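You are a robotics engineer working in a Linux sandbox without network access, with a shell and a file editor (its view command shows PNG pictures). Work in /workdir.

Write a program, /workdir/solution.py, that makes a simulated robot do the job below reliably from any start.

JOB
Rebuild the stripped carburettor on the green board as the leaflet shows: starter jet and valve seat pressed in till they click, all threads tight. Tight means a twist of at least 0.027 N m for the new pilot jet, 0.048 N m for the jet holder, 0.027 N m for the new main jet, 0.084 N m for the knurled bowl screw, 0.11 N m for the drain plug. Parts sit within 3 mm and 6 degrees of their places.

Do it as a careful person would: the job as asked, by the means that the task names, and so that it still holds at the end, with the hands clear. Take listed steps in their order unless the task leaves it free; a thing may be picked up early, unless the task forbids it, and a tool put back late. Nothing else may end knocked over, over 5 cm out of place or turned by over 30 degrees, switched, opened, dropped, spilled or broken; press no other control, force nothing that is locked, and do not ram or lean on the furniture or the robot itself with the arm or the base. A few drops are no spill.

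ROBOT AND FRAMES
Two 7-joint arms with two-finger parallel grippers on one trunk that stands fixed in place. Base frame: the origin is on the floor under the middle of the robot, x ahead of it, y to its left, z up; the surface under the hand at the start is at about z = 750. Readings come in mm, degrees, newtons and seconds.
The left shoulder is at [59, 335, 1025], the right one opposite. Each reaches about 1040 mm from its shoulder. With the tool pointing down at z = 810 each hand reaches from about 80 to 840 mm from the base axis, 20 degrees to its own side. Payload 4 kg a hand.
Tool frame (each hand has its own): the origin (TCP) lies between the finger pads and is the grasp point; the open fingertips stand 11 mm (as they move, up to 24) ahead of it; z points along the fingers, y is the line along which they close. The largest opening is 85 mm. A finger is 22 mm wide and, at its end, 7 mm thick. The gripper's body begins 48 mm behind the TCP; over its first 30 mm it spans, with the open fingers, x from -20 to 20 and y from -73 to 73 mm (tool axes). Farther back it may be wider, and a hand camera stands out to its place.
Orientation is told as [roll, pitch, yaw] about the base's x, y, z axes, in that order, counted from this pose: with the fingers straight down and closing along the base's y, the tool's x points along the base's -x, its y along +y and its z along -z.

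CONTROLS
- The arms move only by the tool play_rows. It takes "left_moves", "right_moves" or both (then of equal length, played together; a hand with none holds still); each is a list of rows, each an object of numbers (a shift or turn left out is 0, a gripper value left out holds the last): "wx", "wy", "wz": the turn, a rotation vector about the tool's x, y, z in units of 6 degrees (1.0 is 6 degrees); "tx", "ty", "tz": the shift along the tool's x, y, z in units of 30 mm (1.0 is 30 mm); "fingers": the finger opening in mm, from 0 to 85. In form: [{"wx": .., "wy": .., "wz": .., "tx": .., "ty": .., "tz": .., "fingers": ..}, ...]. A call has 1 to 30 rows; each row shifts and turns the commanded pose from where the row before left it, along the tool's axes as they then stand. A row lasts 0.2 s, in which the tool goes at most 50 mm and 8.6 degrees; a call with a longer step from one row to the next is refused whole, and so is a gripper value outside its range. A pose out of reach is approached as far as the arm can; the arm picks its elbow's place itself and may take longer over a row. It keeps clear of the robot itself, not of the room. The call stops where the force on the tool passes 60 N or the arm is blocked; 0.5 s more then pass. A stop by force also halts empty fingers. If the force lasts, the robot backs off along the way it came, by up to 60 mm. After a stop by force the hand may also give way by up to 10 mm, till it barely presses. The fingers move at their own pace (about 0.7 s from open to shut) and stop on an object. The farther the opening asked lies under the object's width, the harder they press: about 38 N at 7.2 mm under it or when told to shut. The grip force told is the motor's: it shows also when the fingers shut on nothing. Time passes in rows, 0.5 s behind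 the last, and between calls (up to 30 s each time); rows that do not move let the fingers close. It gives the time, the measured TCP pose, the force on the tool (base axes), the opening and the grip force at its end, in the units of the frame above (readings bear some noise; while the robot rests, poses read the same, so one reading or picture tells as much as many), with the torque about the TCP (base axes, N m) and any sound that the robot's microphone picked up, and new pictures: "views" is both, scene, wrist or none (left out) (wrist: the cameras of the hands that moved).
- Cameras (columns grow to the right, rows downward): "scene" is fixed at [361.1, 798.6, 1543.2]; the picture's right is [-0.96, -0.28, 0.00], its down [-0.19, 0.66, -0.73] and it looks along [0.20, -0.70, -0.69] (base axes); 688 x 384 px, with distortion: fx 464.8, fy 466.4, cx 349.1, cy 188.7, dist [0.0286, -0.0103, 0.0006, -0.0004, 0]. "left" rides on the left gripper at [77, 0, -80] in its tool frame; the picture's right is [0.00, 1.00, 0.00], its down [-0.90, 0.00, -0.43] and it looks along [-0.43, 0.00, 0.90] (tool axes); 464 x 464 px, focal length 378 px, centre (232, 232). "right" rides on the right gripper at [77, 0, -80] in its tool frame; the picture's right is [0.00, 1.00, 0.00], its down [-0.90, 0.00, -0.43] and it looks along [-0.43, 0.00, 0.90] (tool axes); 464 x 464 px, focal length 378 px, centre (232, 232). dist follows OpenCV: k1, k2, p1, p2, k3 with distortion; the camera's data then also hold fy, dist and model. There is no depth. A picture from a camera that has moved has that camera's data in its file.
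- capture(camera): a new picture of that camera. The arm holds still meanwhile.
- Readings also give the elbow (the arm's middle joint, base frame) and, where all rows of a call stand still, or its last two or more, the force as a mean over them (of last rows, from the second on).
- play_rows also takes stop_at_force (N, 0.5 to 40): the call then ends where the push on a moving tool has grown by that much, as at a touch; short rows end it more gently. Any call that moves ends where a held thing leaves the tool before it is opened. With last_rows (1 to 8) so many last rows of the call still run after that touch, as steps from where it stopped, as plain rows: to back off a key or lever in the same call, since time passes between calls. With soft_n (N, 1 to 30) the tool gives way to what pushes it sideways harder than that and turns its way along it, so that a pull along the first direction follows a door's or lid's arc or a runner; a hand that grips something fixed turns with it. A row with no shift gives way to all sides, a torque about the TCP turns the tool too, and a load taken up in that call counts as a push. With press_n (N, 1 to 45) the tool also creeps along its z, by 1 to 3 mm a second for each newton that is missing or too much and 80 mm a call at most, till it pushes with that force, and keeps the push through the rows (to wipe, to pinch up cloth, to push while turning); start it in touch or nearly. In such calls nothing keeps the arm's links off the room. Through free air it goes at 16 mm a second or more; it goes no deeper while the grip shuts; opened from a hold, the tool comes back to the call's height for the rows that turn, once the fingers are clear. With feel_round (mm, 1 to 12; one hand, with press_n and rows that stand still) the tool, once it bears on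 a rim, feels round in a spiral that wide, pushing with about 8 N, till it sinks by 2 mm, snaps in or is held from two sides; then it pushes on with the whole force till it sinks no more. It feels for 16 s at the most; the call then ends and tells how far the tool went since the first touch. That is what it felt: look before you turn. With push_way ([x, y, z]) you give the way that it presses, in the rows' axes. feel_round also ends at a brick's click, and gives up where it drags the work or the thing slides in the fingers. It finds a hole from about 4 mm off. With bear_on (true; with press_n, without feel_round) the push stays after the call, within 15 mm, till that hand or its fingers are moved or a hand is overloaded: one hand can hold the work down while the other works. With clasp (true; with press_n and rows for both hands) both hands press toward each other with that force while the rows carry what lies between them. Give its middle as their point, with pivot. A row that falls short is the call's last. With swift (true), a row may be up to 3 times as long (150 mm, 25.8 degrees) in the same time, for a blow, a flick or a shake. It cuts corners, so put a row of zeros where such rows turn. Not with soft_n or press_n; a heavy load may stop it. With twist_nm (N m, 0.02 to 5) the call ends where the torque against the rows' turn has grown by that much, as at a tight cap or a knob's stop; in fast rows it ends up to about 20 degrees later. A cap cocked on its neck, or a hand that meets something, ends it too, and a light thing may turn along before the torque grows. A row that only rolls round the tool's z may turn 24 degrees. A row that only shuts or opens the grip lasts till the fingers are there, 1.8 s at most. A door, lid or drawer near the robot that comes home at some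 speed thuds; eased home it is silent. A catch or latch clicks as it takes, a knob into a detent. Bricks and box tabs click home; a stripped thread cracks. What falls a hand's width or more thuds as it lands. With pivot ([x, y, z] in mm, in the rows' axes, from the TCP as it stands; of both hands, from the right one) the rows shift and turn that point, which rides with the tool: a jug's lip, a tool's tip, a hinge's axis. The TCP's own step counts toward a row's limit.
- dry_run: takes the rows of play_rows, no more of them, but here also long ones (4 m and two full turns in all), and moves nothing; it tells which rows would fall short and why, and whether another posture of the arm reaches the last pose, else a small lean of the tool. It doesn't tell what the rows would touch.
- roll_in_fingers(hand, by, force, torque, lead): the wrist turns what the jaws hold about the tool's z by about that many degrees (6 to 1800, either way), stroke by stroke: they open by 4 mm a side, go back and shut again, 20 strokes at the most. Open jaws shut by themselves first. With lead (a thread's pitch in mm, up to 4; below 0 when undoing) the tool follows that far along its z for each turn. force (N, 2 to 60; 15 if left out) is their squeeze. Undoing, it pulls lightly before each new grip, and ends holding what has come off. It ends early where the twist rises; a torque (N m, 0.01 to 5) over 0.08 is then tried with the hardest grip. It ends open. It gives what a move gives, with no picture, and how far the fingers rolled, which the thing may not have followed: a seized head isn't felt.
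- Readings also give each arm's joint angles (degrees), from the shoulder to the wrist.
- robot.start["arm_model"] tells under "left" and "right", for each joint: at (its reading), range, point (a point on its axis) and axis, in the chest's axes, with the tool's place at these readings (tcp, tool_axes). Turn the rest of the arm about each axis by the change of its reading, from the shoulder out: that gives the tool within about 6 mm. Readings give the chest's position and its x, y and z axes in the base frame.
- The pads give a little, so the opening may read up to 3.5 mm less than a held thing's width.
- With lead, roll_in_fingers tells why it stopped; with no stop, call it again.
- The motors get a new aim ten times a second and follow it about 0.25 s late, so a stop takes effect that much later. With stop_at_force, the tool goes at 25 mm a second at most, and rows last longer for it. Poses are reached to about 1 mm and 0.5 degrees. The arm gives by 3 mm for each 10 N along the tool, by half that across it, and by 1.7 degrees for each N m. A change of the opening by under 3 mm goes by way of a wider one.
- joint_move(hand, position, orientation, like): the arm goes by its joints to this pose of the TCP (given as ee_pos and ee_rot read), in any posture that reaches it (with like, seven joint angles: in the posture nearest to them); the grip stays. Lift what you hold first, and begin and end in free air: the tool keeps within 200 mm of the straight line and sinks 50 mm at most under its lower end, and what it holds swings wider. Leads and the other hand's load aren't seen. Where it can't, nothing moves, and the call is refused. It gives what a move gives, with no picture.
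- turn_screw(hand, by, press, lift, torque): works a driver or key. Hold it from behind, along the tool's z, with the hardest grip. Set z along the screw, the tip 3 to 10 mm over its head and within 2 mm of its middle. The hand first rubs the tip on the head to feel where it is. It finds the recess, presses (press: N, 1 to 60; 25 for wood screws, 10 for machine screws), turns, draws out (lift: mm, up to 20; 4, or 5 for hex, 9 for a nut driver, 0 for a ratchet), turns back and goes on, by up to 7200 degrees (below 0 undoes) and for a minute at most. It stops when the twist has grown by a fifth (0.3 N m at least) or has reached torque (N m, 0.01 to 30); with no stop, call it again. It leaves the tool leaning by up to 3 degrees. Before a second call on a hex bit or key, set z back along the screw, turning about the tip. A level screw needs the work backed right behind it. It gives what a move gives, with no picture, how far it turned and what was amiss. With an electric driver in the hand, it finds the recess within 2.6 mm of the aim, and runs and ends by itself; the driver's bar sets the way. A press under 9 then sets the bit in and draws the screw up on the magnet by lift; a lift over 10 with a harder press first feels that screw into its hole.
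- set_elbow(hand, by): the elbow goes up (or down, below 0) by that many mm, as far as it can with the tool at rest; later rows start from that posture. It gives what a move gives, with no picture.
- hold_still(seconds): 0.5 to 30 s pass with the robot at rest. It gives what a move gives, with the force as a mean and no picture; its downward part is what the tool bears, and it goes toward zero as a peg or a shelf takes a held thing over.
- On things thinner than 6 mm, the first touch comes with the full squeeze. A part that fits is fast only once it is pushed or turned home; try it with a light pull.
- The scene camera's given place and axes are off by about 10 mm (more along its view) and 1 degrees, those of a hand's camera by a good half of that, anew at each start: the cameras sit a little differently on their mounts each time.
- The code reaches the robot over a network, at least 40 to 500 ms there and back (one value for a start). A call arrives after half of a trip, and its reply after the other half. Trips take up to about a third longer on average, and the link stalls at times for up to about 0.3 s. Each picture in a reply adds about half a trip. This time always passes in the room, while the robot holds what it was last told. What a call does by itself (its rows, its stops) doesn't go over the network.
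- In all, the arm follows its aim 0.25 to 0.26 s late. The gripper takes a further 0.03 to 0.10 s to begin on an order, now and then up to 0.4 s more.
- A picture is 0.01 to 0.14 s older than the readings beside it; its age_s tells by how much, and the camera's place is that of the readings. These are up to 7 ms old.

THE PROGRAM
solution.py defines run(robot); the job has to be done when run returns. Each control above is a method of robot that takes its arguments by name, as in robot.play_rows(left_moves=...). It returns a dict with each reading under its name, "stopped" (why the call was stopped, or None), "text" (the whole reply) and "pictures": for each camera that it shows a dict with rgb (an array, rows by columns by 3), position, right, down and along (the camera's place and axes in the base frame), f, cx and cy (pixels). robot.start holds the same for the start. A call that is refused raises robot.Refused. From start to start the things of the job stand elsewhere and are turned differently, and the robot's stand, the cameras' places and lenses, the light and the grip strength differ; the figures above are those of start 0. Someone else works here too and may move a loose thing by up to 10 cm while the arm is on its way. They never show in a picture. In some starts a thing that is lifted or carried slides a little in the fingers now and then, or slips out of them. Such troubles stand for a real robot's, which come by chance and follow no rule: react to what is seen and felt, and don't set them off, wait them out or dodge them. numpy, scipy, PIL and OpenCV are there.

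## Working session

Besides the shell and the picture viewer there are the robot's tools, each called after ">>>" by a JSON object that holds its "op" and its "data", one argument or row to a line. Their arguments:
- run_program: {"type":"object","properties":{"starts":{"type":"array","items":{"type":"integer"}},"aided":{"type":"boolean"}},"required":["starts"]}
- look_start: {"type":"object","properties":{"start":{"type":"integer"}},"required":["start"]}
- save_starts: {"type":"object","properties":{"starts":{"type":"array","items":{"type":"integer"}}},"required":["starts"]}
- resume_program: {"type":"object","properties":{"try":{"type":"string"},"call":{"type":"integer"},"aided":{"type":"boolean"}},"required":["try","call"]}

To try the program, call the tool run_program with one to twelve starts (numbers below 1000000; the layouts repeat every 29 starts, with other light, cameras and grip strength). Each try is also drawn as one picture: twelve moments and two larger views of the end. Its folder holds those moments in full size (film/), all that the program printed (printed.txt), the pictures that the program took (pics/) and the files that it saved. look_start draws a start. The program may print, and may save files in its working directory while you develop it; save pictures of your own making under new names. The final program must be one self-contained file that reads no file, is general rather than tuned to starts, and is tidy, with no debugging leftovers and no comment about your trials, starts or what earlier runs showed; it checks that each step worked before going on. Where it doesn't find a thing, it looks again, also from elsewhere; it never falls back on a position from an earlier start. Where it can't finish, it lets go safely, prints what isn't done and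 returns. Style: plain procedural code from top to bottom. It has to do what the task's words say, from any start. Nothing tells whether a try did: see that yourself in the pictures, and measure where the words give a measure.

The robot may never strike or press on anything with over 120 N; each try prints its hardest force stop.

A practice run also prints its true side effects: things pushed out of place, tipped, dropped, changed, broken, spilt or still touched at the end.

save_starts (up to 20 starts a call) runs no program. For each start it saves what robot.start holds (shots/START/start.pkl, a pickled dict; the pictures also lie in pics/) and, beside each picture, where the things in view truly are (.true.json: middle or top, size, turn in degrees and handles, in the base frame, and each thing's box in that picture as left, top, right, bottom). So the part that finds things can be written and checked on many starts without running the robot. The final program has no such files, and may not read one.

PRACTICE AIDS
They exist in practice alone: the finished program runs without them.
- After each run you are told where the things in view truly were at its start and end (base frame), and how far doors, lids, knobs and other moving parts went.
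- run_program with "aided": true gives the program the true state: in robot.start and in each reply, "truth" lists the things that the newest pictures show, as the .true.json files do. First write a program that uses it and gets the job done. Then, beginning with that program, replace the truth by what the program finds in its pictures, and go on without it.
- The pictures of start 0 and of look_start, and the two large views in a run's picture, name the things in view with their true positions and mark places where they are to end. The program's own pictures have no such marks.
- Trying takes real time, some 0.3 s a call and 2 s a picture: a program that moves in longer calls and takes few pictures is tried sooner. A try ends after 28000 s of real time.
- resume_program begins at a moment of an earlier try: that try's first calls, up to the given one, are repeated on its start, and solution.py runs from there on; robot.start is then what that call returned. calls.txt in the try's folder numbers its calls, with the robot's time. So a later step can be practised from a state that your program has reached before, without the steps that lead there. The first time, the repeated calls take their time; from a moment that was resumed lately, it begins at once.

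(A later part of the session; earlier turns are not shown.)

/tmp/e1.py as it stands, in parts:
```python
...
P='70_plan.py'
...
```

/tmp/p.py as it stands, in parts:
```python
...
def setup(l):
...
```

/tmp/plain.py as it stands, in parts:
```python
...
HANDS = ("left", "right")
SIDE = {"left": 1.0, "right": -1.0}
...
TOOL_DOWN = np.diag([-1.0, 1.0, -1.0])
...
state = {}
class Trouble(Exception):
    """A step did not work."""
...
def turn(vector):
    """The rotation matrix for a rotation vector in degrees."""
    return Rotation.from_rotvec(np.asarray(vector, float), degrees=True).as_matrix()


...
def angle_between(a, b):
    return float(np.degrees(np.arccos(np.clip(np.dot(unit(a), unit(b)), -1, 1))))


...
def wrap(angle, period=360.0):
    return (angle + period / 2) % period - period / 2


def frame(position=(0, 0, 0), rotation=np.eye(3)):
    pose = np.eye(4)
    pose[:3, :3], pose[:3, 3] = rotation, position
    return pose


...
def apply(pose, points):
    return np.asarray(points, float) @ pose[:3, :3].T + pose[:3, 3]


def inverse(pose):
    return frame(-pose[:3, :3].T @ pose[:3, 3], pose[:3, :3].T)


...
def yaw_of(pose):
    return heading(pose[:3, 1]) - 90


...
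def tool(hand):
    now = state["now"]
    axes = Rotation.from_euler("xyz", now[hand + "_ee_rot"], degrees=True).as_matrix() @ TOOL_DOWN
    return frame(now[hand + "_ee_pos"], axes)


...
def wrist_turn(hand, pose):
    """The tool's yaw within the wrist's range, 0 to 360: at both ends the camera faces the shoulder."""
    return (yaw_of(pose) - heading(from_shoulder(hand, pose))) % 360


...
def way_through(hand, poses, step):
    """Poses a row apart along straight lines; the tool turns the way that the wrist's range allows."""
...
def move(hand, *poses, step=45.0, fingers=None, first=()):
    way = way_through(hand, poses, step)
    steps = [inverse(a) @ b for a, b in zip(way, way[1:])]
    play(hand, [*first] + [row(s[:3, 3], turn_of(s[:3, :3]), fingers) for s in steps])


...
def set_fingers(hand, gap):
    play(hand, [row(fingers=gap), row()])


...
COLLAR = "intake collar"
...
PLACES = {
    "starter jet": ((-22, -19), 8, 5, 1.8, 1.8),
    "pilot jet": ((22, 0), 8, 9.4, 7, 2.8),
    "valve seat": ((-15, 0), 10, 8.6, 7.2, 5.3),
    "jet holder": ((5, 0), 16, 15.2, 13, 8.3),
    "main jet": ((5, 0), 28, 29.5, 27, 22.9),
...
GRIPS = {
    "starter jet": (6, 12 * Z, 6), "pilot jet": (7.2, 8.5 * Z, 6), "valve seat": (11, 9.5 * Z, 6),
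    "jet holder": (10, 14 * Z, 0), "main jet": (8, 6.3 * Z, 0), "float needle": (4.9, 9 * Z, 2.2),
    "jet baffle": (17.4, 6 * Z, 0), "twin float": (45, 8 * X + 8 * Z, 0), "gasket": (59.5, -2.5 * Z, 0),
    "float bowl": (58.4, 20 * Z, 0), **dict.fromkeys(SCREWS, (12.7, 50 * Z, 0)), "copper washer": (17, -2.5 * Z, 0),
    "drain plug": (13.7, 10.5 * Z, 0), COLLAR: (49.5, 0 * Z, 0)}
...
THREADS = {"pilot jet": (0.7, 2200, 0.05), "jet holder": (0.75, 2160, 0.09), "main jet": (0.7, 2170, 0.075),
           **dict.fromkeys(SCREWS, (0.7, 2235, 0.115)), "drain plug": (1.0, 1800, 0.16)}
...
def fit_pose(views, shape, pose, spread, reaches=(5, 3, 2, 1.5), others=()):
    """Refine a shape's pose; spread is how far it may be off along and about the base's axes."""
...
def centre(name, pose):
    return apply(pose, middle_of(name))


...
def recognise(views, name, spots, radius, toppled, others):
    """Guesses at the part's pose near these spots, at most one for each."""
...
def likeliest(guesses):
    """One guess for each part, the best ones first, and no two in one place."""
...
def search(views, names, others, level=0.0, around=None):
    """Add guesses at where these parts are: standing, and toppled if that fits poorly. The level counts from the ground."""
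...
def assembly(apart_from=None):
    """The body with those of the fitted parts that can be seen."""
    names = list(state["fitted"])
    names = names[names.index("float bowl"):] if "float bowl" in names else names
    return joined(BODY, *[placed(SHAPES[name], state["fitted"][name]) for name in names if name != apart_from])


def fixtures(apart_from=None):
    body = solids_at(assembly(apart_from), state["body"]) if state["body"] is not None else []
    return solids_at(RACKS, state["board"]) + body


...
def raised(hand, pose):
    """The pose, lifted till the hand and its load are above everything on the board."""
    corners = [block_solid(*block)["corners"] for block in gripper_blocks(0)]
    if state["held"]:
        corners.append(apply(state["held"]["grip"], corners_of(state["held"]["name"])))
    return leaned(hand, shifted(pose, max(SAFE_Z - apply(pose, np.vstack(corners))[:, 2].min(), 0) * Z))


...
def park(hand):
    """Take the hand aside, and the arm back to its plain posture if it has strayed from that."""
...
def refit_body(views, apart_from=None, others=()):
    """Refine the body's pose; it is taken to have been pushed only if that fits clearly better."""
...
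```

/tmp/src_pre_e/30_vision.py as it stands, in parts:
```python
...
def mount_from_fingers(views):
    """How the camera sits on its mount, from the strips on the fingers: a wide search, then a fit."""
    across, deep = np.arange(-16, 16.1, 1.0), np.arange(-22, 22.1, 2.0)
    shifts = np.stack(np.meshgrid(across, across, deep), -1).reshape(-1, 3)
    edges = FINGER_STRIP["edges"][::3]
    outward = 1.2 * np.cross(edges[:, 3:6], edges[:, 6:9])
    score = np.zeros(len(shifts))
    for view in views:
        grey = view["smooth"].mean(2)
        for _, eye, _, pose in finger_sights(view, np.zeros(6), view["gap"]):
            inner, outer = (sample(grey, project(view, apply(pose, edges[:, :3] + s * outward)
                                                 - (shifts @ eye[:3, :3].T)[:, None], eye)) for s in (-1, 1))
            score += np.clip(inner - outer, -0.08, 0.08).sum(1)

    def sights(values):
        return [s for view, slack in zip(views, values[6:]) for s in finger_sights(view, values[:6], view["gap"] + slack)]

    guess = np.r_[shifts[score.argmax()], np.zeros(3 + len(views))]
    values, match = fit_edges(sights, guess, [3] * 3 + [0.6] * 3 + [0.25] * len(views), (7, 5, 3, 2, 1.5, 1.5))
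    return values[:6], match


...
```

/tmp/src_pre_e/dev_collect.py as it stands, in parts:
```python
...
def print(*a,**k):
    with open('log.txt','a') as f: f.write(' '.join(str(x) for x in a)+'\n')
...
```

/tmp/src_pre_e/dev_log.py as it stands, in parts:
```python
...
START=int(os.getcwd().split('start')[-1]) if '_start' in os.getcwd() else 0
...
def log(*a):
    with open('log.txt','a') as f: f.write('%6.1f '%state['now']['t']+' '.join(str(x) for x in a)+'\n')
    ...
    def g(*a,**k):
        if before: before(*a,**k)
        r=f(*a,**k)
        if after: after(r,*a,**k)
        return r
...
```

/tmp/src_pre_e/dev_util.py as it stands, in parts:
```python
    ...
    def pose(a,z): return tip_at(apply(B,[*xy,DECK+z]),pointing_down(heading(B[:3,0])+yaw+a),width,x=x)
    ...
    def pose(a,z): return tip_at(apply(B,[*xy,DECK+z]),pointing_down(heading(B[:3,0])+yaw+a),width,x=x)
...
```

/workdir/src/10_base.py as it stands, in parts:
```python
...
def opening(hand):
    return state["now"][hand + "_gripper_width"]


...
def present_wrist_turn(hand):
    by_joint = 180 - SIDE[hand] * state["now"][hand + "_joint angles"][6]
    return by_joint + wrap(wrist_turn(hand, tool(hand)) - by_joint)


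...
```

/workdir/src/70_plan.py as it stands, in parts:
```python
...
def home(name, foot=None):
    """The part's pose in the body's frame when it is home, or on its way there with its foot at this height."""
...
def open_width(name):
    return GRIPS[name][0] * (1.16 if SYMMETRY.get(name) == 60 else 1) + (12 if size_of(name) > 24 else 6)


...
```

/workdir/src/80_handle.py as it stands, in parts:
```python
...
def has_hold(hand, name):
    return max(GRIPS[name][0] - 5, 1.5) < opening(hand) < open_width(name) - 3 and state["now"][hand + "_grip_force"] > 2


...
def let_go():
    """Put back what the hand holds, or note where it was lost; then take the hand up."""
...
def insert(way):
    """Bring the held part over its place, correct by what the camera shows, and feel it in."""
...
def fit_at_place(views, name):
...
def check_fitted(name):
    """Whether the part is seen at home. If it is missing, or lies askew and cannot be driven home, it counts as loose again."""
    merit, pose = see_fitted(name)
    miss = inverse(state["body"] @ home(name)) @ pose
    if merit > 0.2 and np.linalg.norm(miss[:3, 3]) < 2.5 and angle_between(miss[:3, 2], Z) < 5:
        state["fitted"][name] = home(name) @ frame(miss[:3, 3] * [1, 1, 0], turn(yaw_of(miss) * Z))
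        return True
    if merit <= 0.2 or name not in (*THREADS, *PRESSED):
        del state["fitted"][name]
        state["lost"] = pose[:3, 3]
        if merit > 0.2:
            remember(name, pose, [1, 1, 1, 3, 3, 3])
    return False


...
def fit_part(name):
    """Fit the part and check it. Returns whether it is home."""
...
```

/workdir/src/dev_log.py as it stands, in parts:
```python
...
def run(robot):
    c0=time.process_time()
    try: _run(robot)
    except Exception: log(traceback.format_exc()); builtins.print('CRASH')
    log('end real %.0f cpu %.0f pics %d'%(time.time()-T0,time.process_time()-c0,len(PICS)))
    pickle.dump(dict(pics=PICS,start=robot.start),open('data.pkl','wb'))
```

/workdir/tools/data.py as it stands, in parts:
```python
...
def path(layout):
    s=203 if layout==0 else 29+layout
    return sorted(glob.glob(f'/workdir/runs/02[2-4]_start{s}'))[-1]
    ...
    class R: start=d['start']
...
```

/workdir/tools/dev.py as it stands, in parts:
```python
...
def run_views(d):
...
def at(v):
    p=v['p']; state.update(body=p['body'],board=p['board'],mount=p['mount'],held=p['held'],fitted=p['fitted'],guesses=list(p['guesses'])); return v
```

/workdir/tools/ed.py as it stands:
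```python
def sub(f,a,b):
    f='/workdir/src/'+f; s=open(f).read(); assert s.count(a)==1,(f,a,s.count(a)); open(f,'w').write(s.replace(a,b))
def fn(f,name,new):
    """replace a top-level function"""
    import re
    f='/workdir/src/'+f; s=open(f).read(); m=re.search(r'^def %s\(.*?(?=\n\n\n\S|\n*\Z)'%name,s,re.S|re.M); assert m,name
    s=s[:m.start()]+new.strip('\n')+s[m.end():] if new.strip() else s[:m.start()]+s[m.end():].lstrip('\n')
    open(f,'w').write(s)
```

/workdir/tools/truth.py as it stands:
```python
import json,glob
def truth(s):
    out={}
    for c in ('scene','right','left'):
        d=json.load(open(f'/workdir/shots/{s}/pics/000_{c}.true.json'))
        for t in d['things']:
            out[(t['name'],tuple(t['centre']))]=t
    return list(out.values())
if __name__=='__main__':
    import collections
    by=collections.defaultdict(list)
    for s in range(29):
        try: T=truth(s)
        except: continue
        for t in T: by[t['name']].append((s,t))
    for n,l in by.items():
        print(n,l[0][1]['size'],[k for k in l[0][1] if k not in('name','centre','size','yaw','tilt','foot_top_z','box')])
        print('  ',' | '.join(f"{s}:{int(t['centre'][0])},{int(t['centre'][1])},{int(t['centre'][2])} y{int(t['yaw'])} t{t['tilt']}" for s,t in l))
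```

```bash
cd /workdir; export OMP_NUM_THREADS=1 OPENBLAS_NUM_THREADS=1
grep -h "seen #" runs/028_*/log.txt | sed 's/.*seen #[0-9]* //; s/ merit /:/; s/ miss.*//' | sort | awk -F: '{a[$1]=a[$1]" "$2} END{for(k in a) print k":"a[k]}'
cat > /tmp/o2.py <<'EOF'
exec(open('/workdir/tools/dev.py').read())
V=run_views(324)
for ii in ((104,105),(105,106)):
    vs=[V[ii[0]],at(V[ii[1]])]; state['fitted']=dict(state['fitted']); n='gasket'
    m,p=fit_at_place(vs,n); d=inverse(state['body']@home(n))@p; print(ii,m,d[:3,3],angle_between(d[:3,2],Z),list(state['fitted'])[-1])
V=run_views(320); t0=time.time()
for i in range(170,len(V)): print(i,round(V.P[i]['t']),V.P[i]['hand'][0],end='; ')
EOF
python3 /tmp/o2.py; W=200 ./lg 324 | grep -A8 "TAKE gasket" | head -12;  W=200 ./lg 320 | tail -22
```

```text
valve seat: 0.68 0.70 0.70 0.72 0.72 0.73 0.74 0.74 0.75
float needle: 0.38 0.41 0.54 0.55 0.55 0.56 0.56 0.57
first screw: 0.59 0.62 0.64 0.67 0.70 0.73
main jet: 0.50 0.53 0.55 0.56 0.58 0.61 0.61 0.62 0.65
drain plug: 0.56 0.57 0.62
twin float: 0.56 0.57 0.59 0.59 0.60 0.61 0.62 0.66
second screw: 0.60 0.66 0.68 0.68 0.71 0.73
copper washer: 0.80 0.82 0.82 0.85
gasket: 0.53 0.55 0.59 0.63 0.65 0.65 0.68 0.71
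float bowl: 0.60 0.62 0.63 0.65 0.66 0.66
jet holder: 0.60 0.67 0.67 0.70 0.71 0.72 0.73 0.74 0.76
starter jet: 0.57 0.60 0.62 0.62 0.64 0.64 0.66 0.66 0.66 0.68 0.69
intake collar: 0.62 0.69 0.72
jet baffle: 0.69 0.72 0.74 0.74 0.75 0.75 0.76 0.78
pilot jet: 0.05 0.56 0.63 0.63 0.65 0.65 0.69 0.70 0.70 0.72 0.73
(104, 105) 0.20884827561683572 [-2.98  0.17  4.03] 0.5990840461245555 gasket
(105, 106) 0.5545264041796828 [-2.82 -0.55  3.44] 1.7344309697898368 gasket
170 1848 r; 171 1851 r; 172 1855 r; 173 1861 r; 174 1863 r; 175 1872 r; 176 1886 r; 177 1890 r; 178 1894 r; 179 1897 r; 180 1899 r; 181 1901 r; 182 1910 r; 183 1914 r; 184 1917 r; 185 1919 r; 186 1928 l; 187 1930 l; 188 1932 l; 189 1934 l; 190 1942 l; 191 1945 l; 192 1948 l; 193 1950 l; 194 1964 r; 195 1967 r; 196 1977 l; 197 1982 l; 198 1989 l; 199 1991 l; 200 1993 l; 201 1995 l; 202 2001 l; 203 2004 l; 204 2006 l; 205 2008 l; 206 2016 r; 207 2018 r; 208 2021 r; 209 2023 r; 210 2029 r; 211 2032 r; 212 2034 r; 213 2036 r; 214 2051 l; 215 2055 l; 216 2064 r; 217 2067 r; 218 2073 r; 219 2075 r; 220 2077 r; 221 2079 r; 222 2081 r; 223 2088 r; 224 2091 r; 225 2093 r; 226 2095 r; 227 2097 r; 228 2105 l; 229 2107 l; 230 2109 l; 231 2111 l; 232 2113 l; 233 2121 l; 234 2124 l; 235 2127 l; 236 2129 l; 237 2132 l; 238 2140 l; 239 2144 l; 240 2147 l; 241 2153 l; 242 2160 l; 243 2164 l; 244 2168 l; 245 2171 l; 246 2174 l; 247 2176 l; 248 2184 l; 249 2188 l; 250 2190 l; 251 2192 l; 252 2200 r; 253 2202 r; 254 2205 r; 255 2207 r; 256 2214 r; 257 2218 r; 258 2220 r; 259 2222 r; 260 2231 r; 261 2235 r; 262 2246 l; 263 2250 l; 264 2261 r; 265 2265 r; 266 2270 r; 267 2273 r; 268 2275 r; 269 2277 r; 270 2283 r; 271 2285 r; 272 2287 r; 273 2290 r; 274 2298 l; 275 2300 l; 276 2303 l; 277 2305 l; 278 2311 l; 279 2314 l; 280 2316 l; 281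 2319 l; 282 2328 l; 283 2332 l; 284 2335 l; 285 2339 l; 286 2342 l; 287 2346 l; 288 2354 r; 289 2358 r; 290 2363 r; 291 2365 r; 292 2367 r; 293 2369 r; 294 2371 r; 295 2380 r; 296 2382 r; 297 2384 r; 298 2387 r; 299 2389 r; 300 2399 l; 301 2401 l; 302 2403 l; 303 2405 l; 304 2407 l; 305 2416 l; 306 2420 l; 307 2422 l; 308 2424 l; 309 2426 l; 310 2437 l; 311 2441 l; 312 2448 l; 313 2452 l; 314 2457 l; 315 2459 l; 316 2462 l; 317 2464 l; 318 2471 l; 319 2475 l; 320 2477 l; 321 2479 l; 322 2488 r; 323 2490 r; 324 2493 r; 325 2495 r; 326 2503 r; 327 2506 r; 328 2509 r; 329 2511 r; 330 2527 l; 331 2532 l; 332 2542 r; 333 2545 r; 334 2550 r; 335 2553 r; 336 2561 r; 337 2564 r; 338 2566 r; 339 2568 r; 340 2575 r; 341 2577 r; 342 2579 r; 343 2582 r; 344 2590 l; 345 2592 l; 346 2594 l; 347 2597 l; 348 2603 l; 349 2606 l; 350 2608 l; 351 2610 l; 352 2621 l; 353 2626 l; 354 2634 r; 355 2638 r; 356 2644 r; 357 2646 r; 358 2648 r; 359 2650 r; 360 2652 r; 361 2660 r; 362 2663 r; 363 2665 r; 364 2668 r; 365 2670 r; 366 2679 l; 367 2681 l; 368 2682 l; 369 2684 l; 370 2687 l; 371 2694 l; 372 2698 l; 373 2700 l; 374 2702 l; 375 2704 l; 376 2719 l; 377 2723 l; 378 2730 l; 379 2733 l; 380 2737 l; 381 2739 l; 382 2741 l; 383 2743 l; 384 2751 l; 385 2754 l; 386 2757 l; 387 2759 l; 388 2768 r; 389 2770 r; 390 2772 r; 391 2774 r; 392 2783 r; 393 2786 r; 394 2789 r; 395 2791 r; 396 2809 l; 397 2812 l; 398 2823 r; 399 2827 r; 400 2836 l; 401 2841 l; 402 2851 r; 403 2854 r; 404 2860 r; 405 2863 r; 406 2865 r; 407 2867 r; 408 2873 r; 409 2876 r; 410 2878 r; 411 2881 r; 412 2890 l; 413 2892 l; 414 2894 l; 415 2896 l; 416 2902 l; 417 2905 l; 418 2908 l; 419 2910 l; 420 2925 l; 421 2930 l; 422 2932 l; 423 2936 l; 424 2945 r; 425 2949 r; 426 2952 r; 427 2956 r; 428 2963 r; 429 2965 r; 430 2968 r; 431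 2970 r; 432 2972 r; 433 2980 r; 434 2982 r; 435 2984 r; 436 2986 r; 437 2988 r; 438 2997 l; 439 2999 l; 440 3001 l; 441 3003 l; 442 3005 l; 443 3014 l; 444 3018 l; 445 3021 l; 446 3024 l; 447 3025 l; 448 3040 l; 449 3043 l;  919.1 TAKE gasket right hover 0.85 cost 3.8 lean 1 u 243 grip [0. 0. 16.5] 
 927.0 grip #103 d [-0.5 -0.1 0.3] tilt 0.8 m 0.77 w 58.7 g 22 true-est [0.8 0.2 -0.4] T0
 934.8 grip #104 d [-0.4 0.1 0.5] tilt 0.3 m 0.72 0.60 0.55 0.24 w 58.7 g 22 true-est [1. 0. -1.1] T0
 934.8 body #104 d [0.1 -0.1 -0.1] -0.0 m 0.45 0.45
 942.8 advance False foot [-2.3 0.1 4.4] F [-0.7 -0.1 4.4]
 942.8 release foot [-2.3 0.1 4.4] [-0.7 -0.1 4.4]
 949.7 body #106 d [-0.2 -0.3 0.1] -0.1 m 0.46 0.47
 949.7 seen #106 gasket merit 0.53 miss [1.1 -0.3 1.] tilt 1.9 yaw -0 true miss [-2.7 0.7 3.8] T2
 956.8 inspect #108 float bowl -> float bowl 0.59 [558. -30.7 785.7] | true (([558., -31., 786.]), 0, -90.0)
2704.5 search #375 drain plug 0.33 [743.1 126.1 759.]
2722.7 inspect #377 drain plug -> | true (([640., -219., 780.]), 0, -15.0)
2722.7 PRINT Trouble with the drain plug: it was not found.
2733.2 body #379 d [0.3 0.1 0.2] -0.2 m 0.60 0.61
2791.1 survey (260, None) 16
2791.1 search #395 drain plug 0.40 [732.1 207.8 759.6] T37
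2812.2 inspect #397 drain plug -> | true (([640., -219., 780.]), 0, -15.0)
2826.6 inspect #399 drain plug -> | true (([640., -219., 780.]), 0, -15.0)
2840.6 inspect #401 drain plug -> | true (([640., -219., 780.]), 0, -15.0)
2854.5 inspect #403 drain plug -> | true (([640., -219., 780.]), 0, -15.0)
2910.0 survey (300, None) 16
2910.0 search #419 drain plug 0.33 [738. 125. 759.]
2929.5 inspect #421 drain plug -> | true (([640., -219., 780.]), 0, -15.0)
2935.6 inspect #423 drain plug -> | true (([640., -219., 780.]), 0, -15.0)
2948.8 inspect #425 drain plug -> | true (([640., -219., 780.]), 0, -15.0)
2956.2 inspect #427 drain plug -> | true (([640., -219., 780.]), 0, -15.0)
3025.4 survey (200, None) 20
3025.4 search #447 
3025.4 PRINT Trouble with the drain plug: it was not found.
3043.0 body #449 d [-0.2 0.2 -0.1] 0.1 m 0.64 0.64
3052.5 PRINT Not fitted: drain plug, intake collar.
3052.5 end real 4630 cpu 472 pics 449
```

```bash
cd /workdir; export OMP_NUM_THREADS=1 OPENBLAS_NUM_THREADS=1
python3 - <<'EOF'
import sys; sys.path.insert(0,'/workdir/tools')
from ed import sub
H='80_handle.py'
sub(H,'if merit > 0.2 and np.linalg','if merit > 0.3 and np.linalg')
sub(H,'if merit <= 0.2 or','if merit <= 0.3 or')
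sub(H,'        if merit > 0.2:','        if merit > 0.3:')
EOF
cat > /tmp/o3.py <<'EOF'
exec(open('/workdir/tools/dev.py').read())
def gl(G): return '; '.join('%s %.2f %s T%.0f'%(g['name'],g['merit'],centre(g['name'],g['pose']),angle_between(g['pose'][:3,2],Z)) for g in sorted(G,key=lambda g:-g['merit'])[:4])
def test(s,a,b,n,around,levels=(0,10)):
    V=run_views(s); vs=V[a:b+1]; at(vs[-1]); state['guesses']=[g for g in state['guesses'] if g['name']!=n]; t0=time.time()
    for lv in levels: search(vs,[n],fixtures(),lv,np.array(around,float))
    print(s,a,b,gl(g for g in state['guesses'] if g['name']==n),'%.0fs'%(time.time()-t0),flush=True)
if __name__=='__main__':
    test(320,178,193,'drain plug',[620,-180,900]); test(320,198,213,'drain plug',[620,-180,900])
    test(333,95,110,'float needle',[420,-30,900])
    test(347,163,178,'copper washer',[560,-250,800]); test(347,213,228,'copper washer',[560,-250,800])
EOF
python3 /tmp/o3.py; for s in 343 347 337 324; do W=170 ./lg $s | grep -i -E "seat.*T(8|9)|not where" | head -5; done
```

```text
320 178 193 drain plug 0.56 [ 640.15 -218.64  779.85] T0 2s
320 198 213 drain plug 0.56 [ 639.76 -218.59  779.91] T0 2s
333 95 110 float needle 0.33 [396.37 -23.34 752.44] T90 14s
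347 163 178 copper washer 0.73 [ 641.34 -187.39  763.28] T0 2s
347 213 228 copper washer 0.81 [ 643.74 -192.1   763.38] T0 2s
 514.7 inspect #59 valve seat -> valve seat 0.48 [393.3 100.1 754.] T94; jet holder 0.35 [388.8 100.6 753.7] T88 | true (([394., 100., 755.]), 90, -90.0)
 551.3 inspect #63 valve seat -> valve seat 0.53 [432.6 -172.1 766.3] T92; jet holder 0.38 [435.1 -171.8 766.9] T93; valve seat 0.35 [429.2 -172.1 768.9] | true (ar
 588.8 inspect #67 valve seat -> valve seat 0.55 [434.6 -171.1 766.2] T91; jet holder 0.41 [436.9 -169.7 766.5] T91 | true (([435., -171., 768.]), 90, -59.0)
 626.8 inspect #71 valve seat -> valve seat 0.50 [435.1 -170.1 766.2] T93; jet holder 0.37 [437.6 -168.6 766.4] T93; main jet 0.36 [434. -169.5 766.2] T90 | true (
 671.1 inspect #77 valve seat -> valve seat 0.51 [433.7 -167.1 766.2] T92; jet holder 0.39 [435.8 -166.1 766.9] T94; main jet 0.38 [433.7 -168.5 765.7] T90 | true (
 459.2 inspect #42 valve seat -> valve seat 0.49 [700.8 327.1 753.8] T89; main jet 0.41 [701.6 327.1 753.8] T90; float needle 0.29 [701.2 320.7 758.1] | true (([701.
 479.6 inspect #46 valve seat -> valve seat 0.45 [700.4 327.6 753.9] T90; main jet 0.37 [701.5 327.4 753.7] T93; jet holder 0.35 [700.7 331.4 754.3] T93 | true (([70
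 500.2 inspect #50 valve seat -> valve seat 0.48 [701. 326.9 754.6] T89; main jet 0.41 [701.9 326.8 754.8] T90 | true (([701., 326., 755.]), 90, 179.0)
 562.1 search #69 valve seat 0.27 [701.1 321.9 754.5] T94
 574.6 inspect #71 valve seat -> valve seat 0.52 [701.3 321.1 755.5] T92 | true (([701., 321., 755.]), 90, -141.0)
 110.4 PRINT Trouble while making room: the body is not where it was.
 191.2 PRINT Giving up: the body is not where it was.
 105.2 PRINT Trouble while making room: the body is not where it was.
```

```bash
cd /workdir; export OMP_NUM_THREADS=1 OPENBLAS_NUM_THREADS=1
for s in 337 324; do W=170 ./lg $s | grep -i -B6 -A2 "not where" | head -12; done
cat > /tmp/o4.py <<'EOF'
exec(open('/tmp/o3.py').read().split("if __name__")[0])
for s,i,c in ((343,59,(394,100,755)),(343,67,(435,-171,768)),(347,42,(701,327,755)),(347,71,(701,321,755))):
    V=run_views(s); vs=[V[i-1],at(V[i])]
    G=[g for k in ('valve seat','jet holder','main jet') for t in (False,True) for g in recognise(vs,k,[np.array(c,float)+[1,1,0]],6,t,fixtures())]
    print(s,i,gl(G))
EOF
python3 /tmp/o4.py
```

```text
 38.1 calibrate right [-3.2 -3.4 20.7 0. 0. -0.6]
 54.5 survey (300,) 16
 54.5 body (([532.4, 69.3, 762.9]), -151) 0.57 (([529., 67., 830.]), 0, -151.0)
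 54.5 search #18 jet baffle 0.75 [568.9 174.4 768.2]; valve seat 0.70 [664.8 118.8 769.1]; float bowl 0.66 [545. -88.6 786.]; pilot jet 0.62 [662.9 45.5 770.]; start
 54.5 carry body [30. 0. 0.] -15
 110.4 body #20 d [0. 0. 0.] 0.0 m 0.26 0.28
 110.4 PRINT Trouble while making room: the body is not where it was.
 117.8 body #22 d [0. 0. 0.] 0.0 m 0.23 0.29
 159.1 survey (300,) 16
 159.1 body (([557.1, 73.9, 762.3]), -166) 0.50 (([553., 73., 830.]), 0, -166.0)
 159.1 carry body [10. -20. 0.] 0
 191.2 body #40 d [0. 0. 0.] 0.0 m 0.31 0.34
 36.4 calibrate right [2.6 -8.2 -13.5 -0.2 -0. 0.1]
 50.6 survey (300,) 16
 50.6 body (([652.1, 182.9, 762.2]), -262) 0.62 (([651., 187., 830.]), 0, 98.0)
 50.6 search #18 jet baffle 0.79 [498.8 205. 767.8]; valve seat 0.74 [565.1 407.7 768.9]; main jet 0.67 [561.1 367.9 768.]; pilot jet 0.67 [688.3 84.6 769.8]; jet hol
 50.6 carry body [-80. -80. 0.] 60
 105.2 body #20 d [0. 0. 0.] 0.0 m 0.27 0.28
 105.2 PRINT Trouble while making room: the body is not where it was.
 111.6 body #22 d [0. 0. 0.] 0.0 m 0.23 0.29
 149.2 survey (300,) 16
343 59 valve seat 0.52 [393.51  99.94 754.81] T94; jet holder 0.36 [395.64  99.43 754.64] T92; main jet 0.28 [392.35 101.35 753.98] T90; valve seat 0.26 [389.84 100.12 756.9 ] T0
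343 67 valve seat 0.55 [ 434.72 -171.24  767.09] T92; jet holder 0.39 [ 437.04 -169.63  766.65] T92; main jet 0.33 [ 434.66 -172.31  766.05] T90
347 42 valve seat 0.51 [700.59 326.16 755.27] T91; main jet 0.35 [701.47 326.93 753.9 ] T90; jet holder 0.32 [700.86 331.   754.82] T91; main jet 0.31 [701.98 328.37 755.9 ] T0
347 71 valve seat 0.59 [701.32 321.02 755.43] T91; jet holder 0.36 [698.31 324.69 755.1 ] T90; main jet 0.32 [701.77 326.83 754.04] T90; main jet 0.29 [700.15 323.07 755.94] T0
```

```bash
cd /workdir; export OMP_NUM_THREADS=1 OPENBLAS_NUM_THREADS=1
python3 - <<'EOF'
import glob,re,numpy as np
A=np.array([[float(x) for x in m.split()] for f in glob.glob('/workdir/runs/*/log.txt') for m in re.findall(r'calibrate \w+ \[(.*?)\]',open(f).read())])
np.set_printoptions(precision=1,suppress=True); print(len(A),A.mean(0),A.std(0),abs(A).max(0)); print(np.sort(abs(A[:,2]))[-12:],np.sort(abs(A[:,:2]).max(1))[-12:], (abs(A).max(1)==0).sum())
EOF
cat > /tmp/o5.py <<'EOF'
exec(open('/workdir/tools/dev.py').read())
for s,i in ((337,20),(337,22),(337,40),(324,20)):
    V=run_views(s); vs=[V[i-1],at(V[i])]; p0=state['body']; t0=time.time()
    try: refit_body(vs)
    except Trouble as e: print(e)
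    t=[x for x in V.P[i]['truth']['things'] if 'body' in x['name']][0] if isinstance(V.P[i]['truth'],dict) else [x for x in V.P[i]['truth'] if 'body' in x['name']][0]
    print(s,i,(state['body']-p0)[:3,3],round(wrap(yaw_of(state['body'])-yaw_of(p0)),1),fit_pose(vs,assembly(),state['body'],[.1]*6,(1.5,))[1],apply(state['body'],[3.6,0,0]),round(wrap(yaw_of(state['body'])),1),t['centre'],t['yaw'],'%.1fs'%(time.time()-t0))
EOF
python3 /tmp/o5.py
```

```text
52 [-0.4  0.4  0.9  0.1  0.  -0. ] [3.5 3.6 7.7 0.3 0.3 0.3] [ 8.9  8.2 20.7  0.7  0.7  0.7]
[ 9.   9.   9.6 10.6 12.1 13.4 13.5 14.1 14.5 18.7 18.7 20.7] [5.7 5.9 6.  6.4 6.6 6.7 6.8 7.1 7.3 7.6 8.2 8.9] 0
337 20 [-4.93  4.42 -0.43] 0.0 0.714238679579601 [553.96  72.87 762.42] -166.4 [553.0, 73.0, 830.0] -166.0 0.5s
337 22 [-5.03  4.24 -0.41] 0.0 0.6809520727209324 [553.86  72.7  762.44] -166.4 [553.0, 73.0, 830.0] -166.0 0.4s
337 40 [-1.92  4.06 -0.  ] 0.2 0.7196395804942552 [561.66  57.11 762.32] -166.2 [561.0, 57.0, 830.0] -166.0 0.4s
324 20 [ 0.4   7.57 -0.15] -0.2 0.7458731445027136 [569.15 111.82 762.02] 157.8 [569.0, 112.0, 830.0] 158.0 0.6s
```

```bash
cd /workdir; export OMP_NUM_THREADS=1 OPENBLAS_NUM_THREADS=1
python3 - <<'EOF'
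import sys; sys.path.insert(0,'/workdir/tools')
from ed import sub
sub('30_vision.py','np.arange(-16, 16.1, 1.0), np.arange(-22, 22.1, 2.0)','np.arange(-14, 14.1, 1.0), np.arange(-30, 30.1, 2.0)')
EOF
cat > tools/mock.py <<'EOF'
# kinematic mock: runs the motion code with stubbed vision
exec(open('/tmp/p.py').read().split("if __name__")[0])
class Mock:
    class Refused(Exception): pass
    def __init__(s,start):
        s.start=start; s.now=dict(start); s.pose={h:tool(h) for h in HANDS}; s.w={h:85. for h in HANDS}; s.g={h:0. for h in HANDS}; s.t=0; s.name=None; s.turn=0; s.calls=0
    def reply(s,stopped=None,heard=None):
        r=dict(s.now,t=s.t,stopped=stopped,heard=heard); s.calls+=1
        for h in HANDS:
            p=s.pose[h]; r[h+'_ee_pos']=p[:3,3].copy(); r[h+'_ee_rot']=Rotation.from_matrix(p[:3,:3]@TOOL_DOWN).as_euler('xyz',degrees=True)
            r[h+'_gripper_width']=s.w[h]; r[h+'_grip_force']=s.g[h]; r[h+'_joint angles']=[0,20,0,90,0,70,SIDE[h]*(180-wrist_turn(h,p))]
        return r
    def hold_still(s,seconds): s.t+=seconds; return s.reply()
    def play_rows(s,left_moves=None,right_moves=None,pivot=None,twist_nm=None,stop_at_force=None,press_n=None):
        h='left' if left_moves else 'right'; rows=left_moves or right_moves; json.dumps([rows,pivot,twist_nm,stop_at_force,press_n]); assert 1<=len(rows)<=30
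        s.t+=.8
        for r in rows:
            sh=30*np.array([r['tx'],r['ty'],r['tz']]); ro=6*np.array([r['wx'],r['wy'],r['wz']]); s.t+=.2
            assert np.linalg.norm(sh)<=50 and (np.linalg.norm(ro)<=8.6 or (abs(ro[:2]).max()<1e-9 and abs(ro[2])<=24 and not pivot)),(sh,ro)
            pv=frame(pivot or (0,0,0)); s.pose[h]=s.pose[h]@pv@frame(sh,turn(ro))@inverse(pv)
            if 'fingers' in r:
                w=GRIPS[s.name][0] if s.name else 0; s.w[h]=max(r['fingers'],w); s.g[h]=30.*(r['fingers']<w-1)
            if s.g[h] and s.name in THREADS and s.name in state['fitted']:
                s.turn+=ro[2]
                if s.turn>THREADS[s.name][1] and twist_nm: return s.reply('twist')
        return s.reply(None,'snap' if press_n else None)
def look(hand): return dict(tool=tool(hand),hand=hand)
def see_grip(*a): pass
def refit_body(*a): pass
def look_at_body(): pass
def refine(v,n,p,*a): return 1,p
def see_fitted(n): return 1,state['body']@home(n)
def find(n): R.name=n; R.turn=0; return likeliest(state['guesses'])[n]['pose']
_cb=carry_body
def carry_body(w): GRIPS['b']=(62,); R.name='b'; _cb(w); del GRIPS['b']; R.name=None
for l in eval(sys.argv[1]):
    setup(l); R=Mock(state['now']); state['robot']=R; state['now']=R.reply(); t0=time.time(); out=[]
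    if len(sys.argv)>2:
        for n,(x,y) in (('gasket',(-60,0)),('copper washer',(-100,-150))):
            g=likeliest(state['guesses'])[n]; g['pose']=state['board']@frame((x,y,0))
    for n in PLACES:
        t=R.t; ok=fit_part(n); out.append('%s %s %.0fs'%(n[:8],ok,R.t-t))
    let_go(); park(state['busy']); print(l,'; '.join(out),'calls',R.calls,'t %.0f'%R.t,'cpu %.0f'%(time.time()-t0),flush=True)
EOF
python3 tools/mock.py "[0,9]" & python3 tools/mock.py "[17,24]" x; wait
```

```text
0 starter  True 28s; pilot je True 201s; valve se True 28s; jet hold True 81s; main jet True 79s; float ne True 20s; jet baff True 20s; twin flo True 23s; gasket True 27s; float bo True 26s; first sc True 85s; second s True 84s; copper w True 26s; drain pl True 75s; intake c True 23s calls 369 t 833 cpu 7
Trouble with the main jet: there is no way to get at the main jet.
Trouble with the main jet: there is no way to get at the main jet.
Trouble with the main jet: there is no way to get at the main jet.
Trouble with the main jet: there is no way to get at the main jet.
Trouble with the main jet: there is no way to get at the main jet.
Trouble with the main jet: there is no way to get at the main jet.
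Trouble with the main jet: there is no way to get at the main jet.
Trouble with the main jet: there is no way to get at the main jet.
9 starter  True 46s; pilot je True 228s; valve se True 36s; jet hold True 84s; main jet False 41s; float ne True 21s; jet baff True 26s; twin flo True 29s; gasket True 27s; float bo True 24s; first sc True 84s; second s True 82s; copper w True 26s; drain pl True 75s; intake c True 21s calls 389 t 857 cpu 13Traceback (most recent call last):
  File "/workdir/tools/mock.py", line 42, in <module>
    t=R.t; ok=fit_part(n); out.append('%s %s %.0fs'%(n[:8],ok,R.t-t))
              ~~~~~~~~^^^
  File "/workdir/src/80_handle.py", line 368, in fit_part
    insert(fetch(name))
           ~~~~~^^^^^^
  File "/workdir/src/80_handle.py", line 162, in fetch
    way = pick_up(name, lambda pose: plan_fitting(name, pose) or plan_relay(name, pose))
  File "/workdir/src/80_handle.py", line 68, in pick_up
    pose = find(name)
  File "/workdir/tools/mock.py", line 33, in find
    def find(n): R.name=n; R.turn=0; return likeliest(state['guesses'])[n]['pose']
                                            ~~~~~~~~~~~~~~~~~~~~~~~~~~~^^^
KeyError: 'copper washer'
```

```bash
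cd /workdir; export OMP_NUM_THREADS=1 OPENBLAS_NUM_THREADS=1
sed -i "s/(('gasket',(-60,0)),('copper washer',(-100,-150)))/(('gasket',(-40,-150)),('copper washer',(100,290)))/" tools/mock.py; python3 tools/mock.py "[0,12]" x 2>&1 | tail -8
cat > src/dev_drop.py <<'EOF'

# ---- forced drops (development only)
LATE=['gasket','float bowl','copper washer']
EXP={
 0:(LATE,['gasket','copper washer']), 1:(['float needle:skip','gasket','float bowl','copper washer',COLLAR],['copper washer',COLLAR]),
 2:(['float bowl','first screw',COLLAR],['first screw',COLLAR]), 3:(['valve seat','float needle','twin float'],['valve seat','float needle','twin float']),
 4:(['float bowl','second screw','copper washer'],['float bowl','second screw','copper washer']),
 5:(['pilot jet','valve seat','jet holder','main jet'],[]), 6:(['valve seat','gasket',COLLAR],['gasket',COLLAR]),
 7:(['valve seat','float needle','jet holder','jet baffle'],['jet holder','jet baffle']), 8:(['jet holder','main jet','gasket'],['main jet','gasket'])}
WHICH={348:0,350:0,351:1,355:2,360:2,349:3,352:4,357:5,369:6,372:7,366:8,373:4}
ONLY,DROPS=EXP[WHICH[START]]; DROPS=list(DROPS)
RNG=np.random.default_rng(START)
_fit_part=fit_part
def fit_part(name):
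    if name not in ONLY: return True
    t=state['now']['t']; r=t<1100 and _fit_part(name); log('RESULT',name,r,'%.0fs'%(state['now']['t']-t))
    if not r: let_go()
    return True
_insert=insert
def insert(way):
    hand,name=way['hand'],way['name']
    if name in DROPS:
        DROPS.remove(name)
        move(hand,raised(hand,tool(hand))); goal=raised(hand,way['target']@inverse(way['grip'])); w=way_through(hand,[goal],10)
        move(hand,w[int(len(w)*RNG.uniform(.2,.65))]); log('DROP',name,tool(hand)[:3,3])
        try: set_fingers(hand,open_width(name))
        except Trouble: pass
        try: set_fingers(hand,0)
        except Trouble: pass
        raise Trouble('forced drop')
    return _insert(way)
_find=find
def find(name):
    if state['now']['t']>1250: raise Trouble('dev time limit')
    return _find(name)
_recover=recover
def recover(name):
    if state['now']['t']>1250: raise Trouble('dev time limit')
    return _recover(name)
EOF
./mk dev_log dev_drop; python3 -c "
for s in (348,350,351,355,360,349,352,357,369,372,366,373): print(s,s%29,end='; ')"
```

```text
  File "/workdir/src/80_handle.py", line 162, in fetch
    way = pick_up(name, lambda pose: plan_fitting(name, pose) or plan_relay(name, pose))
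  File "/workdir/src/80_handle.py", line 68, in pick_up
    pose = find(name)
  File "/workdir/tools/mock.py", line 33, in find
    def find(n): R.name=n; R.turn=0; return likeliest(state['guesses'])[n]['pose']
                                            ~~~~~~~~~~~~~~~~~~~~~~~~~~~^^^
KeyError: 'gasket'
348 0; 350 2; 351 3; 355 7; 360 12; 349 1; 352 4; 357 9; 369 21; 372 24; 366 18; 373 25; Traceback (most recent call last):
  File "<string>", line 1, in <module>
    import solution
  File "/workdir/solution.py", line 1962, in <module>
    ONLY,DROPS=EXP[WHICH[START]]; DROPS=list(DROPS)
                   ~~~~~^^^^^^^
KeyError: 0
```

```bash
cd /workdir; export OMP_NUM_THREADS=1 OPENBLAS_NUM_THREADS=1
sed -i 's/WHICH\[START\]/WHICH.get(START,0)/' src/dev_drop.py
sed -i "s/g\['pose'\]=state\['board'\]@frame((x,y,0))/g['pose']=shifted(free_places(n)[3],-Z)/" tools/mock.py; python3 tools/mock.py "[0,12]" x 2>&1 | tail -8; ./mk dev_log dev_drop
```

```text
0 starter  True 28s; pilot je True 201s; valve se True 28s; jet hold True 81s; main jet True 79s; float ne True 20s; jet baff True 20s; twin flo True 23s; gasket True 35s; float bo True 26s; first sc True 85s; second s True 84s; copper w True 26s; drain pl True 77s; intake c True 23s calls 375 t 842 cpu 7
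12 starter  True 27s; pilot je True 201s; valve se True 29s; jet hold True 83s; main jet True 80s; float ne True 31s; jet baff True 23s; twin flo True 24s; gasket True 34s; float bo True 23s; first sc True 85s; second s True 84s; copper w True 22s; drain pl True 73s; intake c True 21s calls 377 t 847 cpu 8
```

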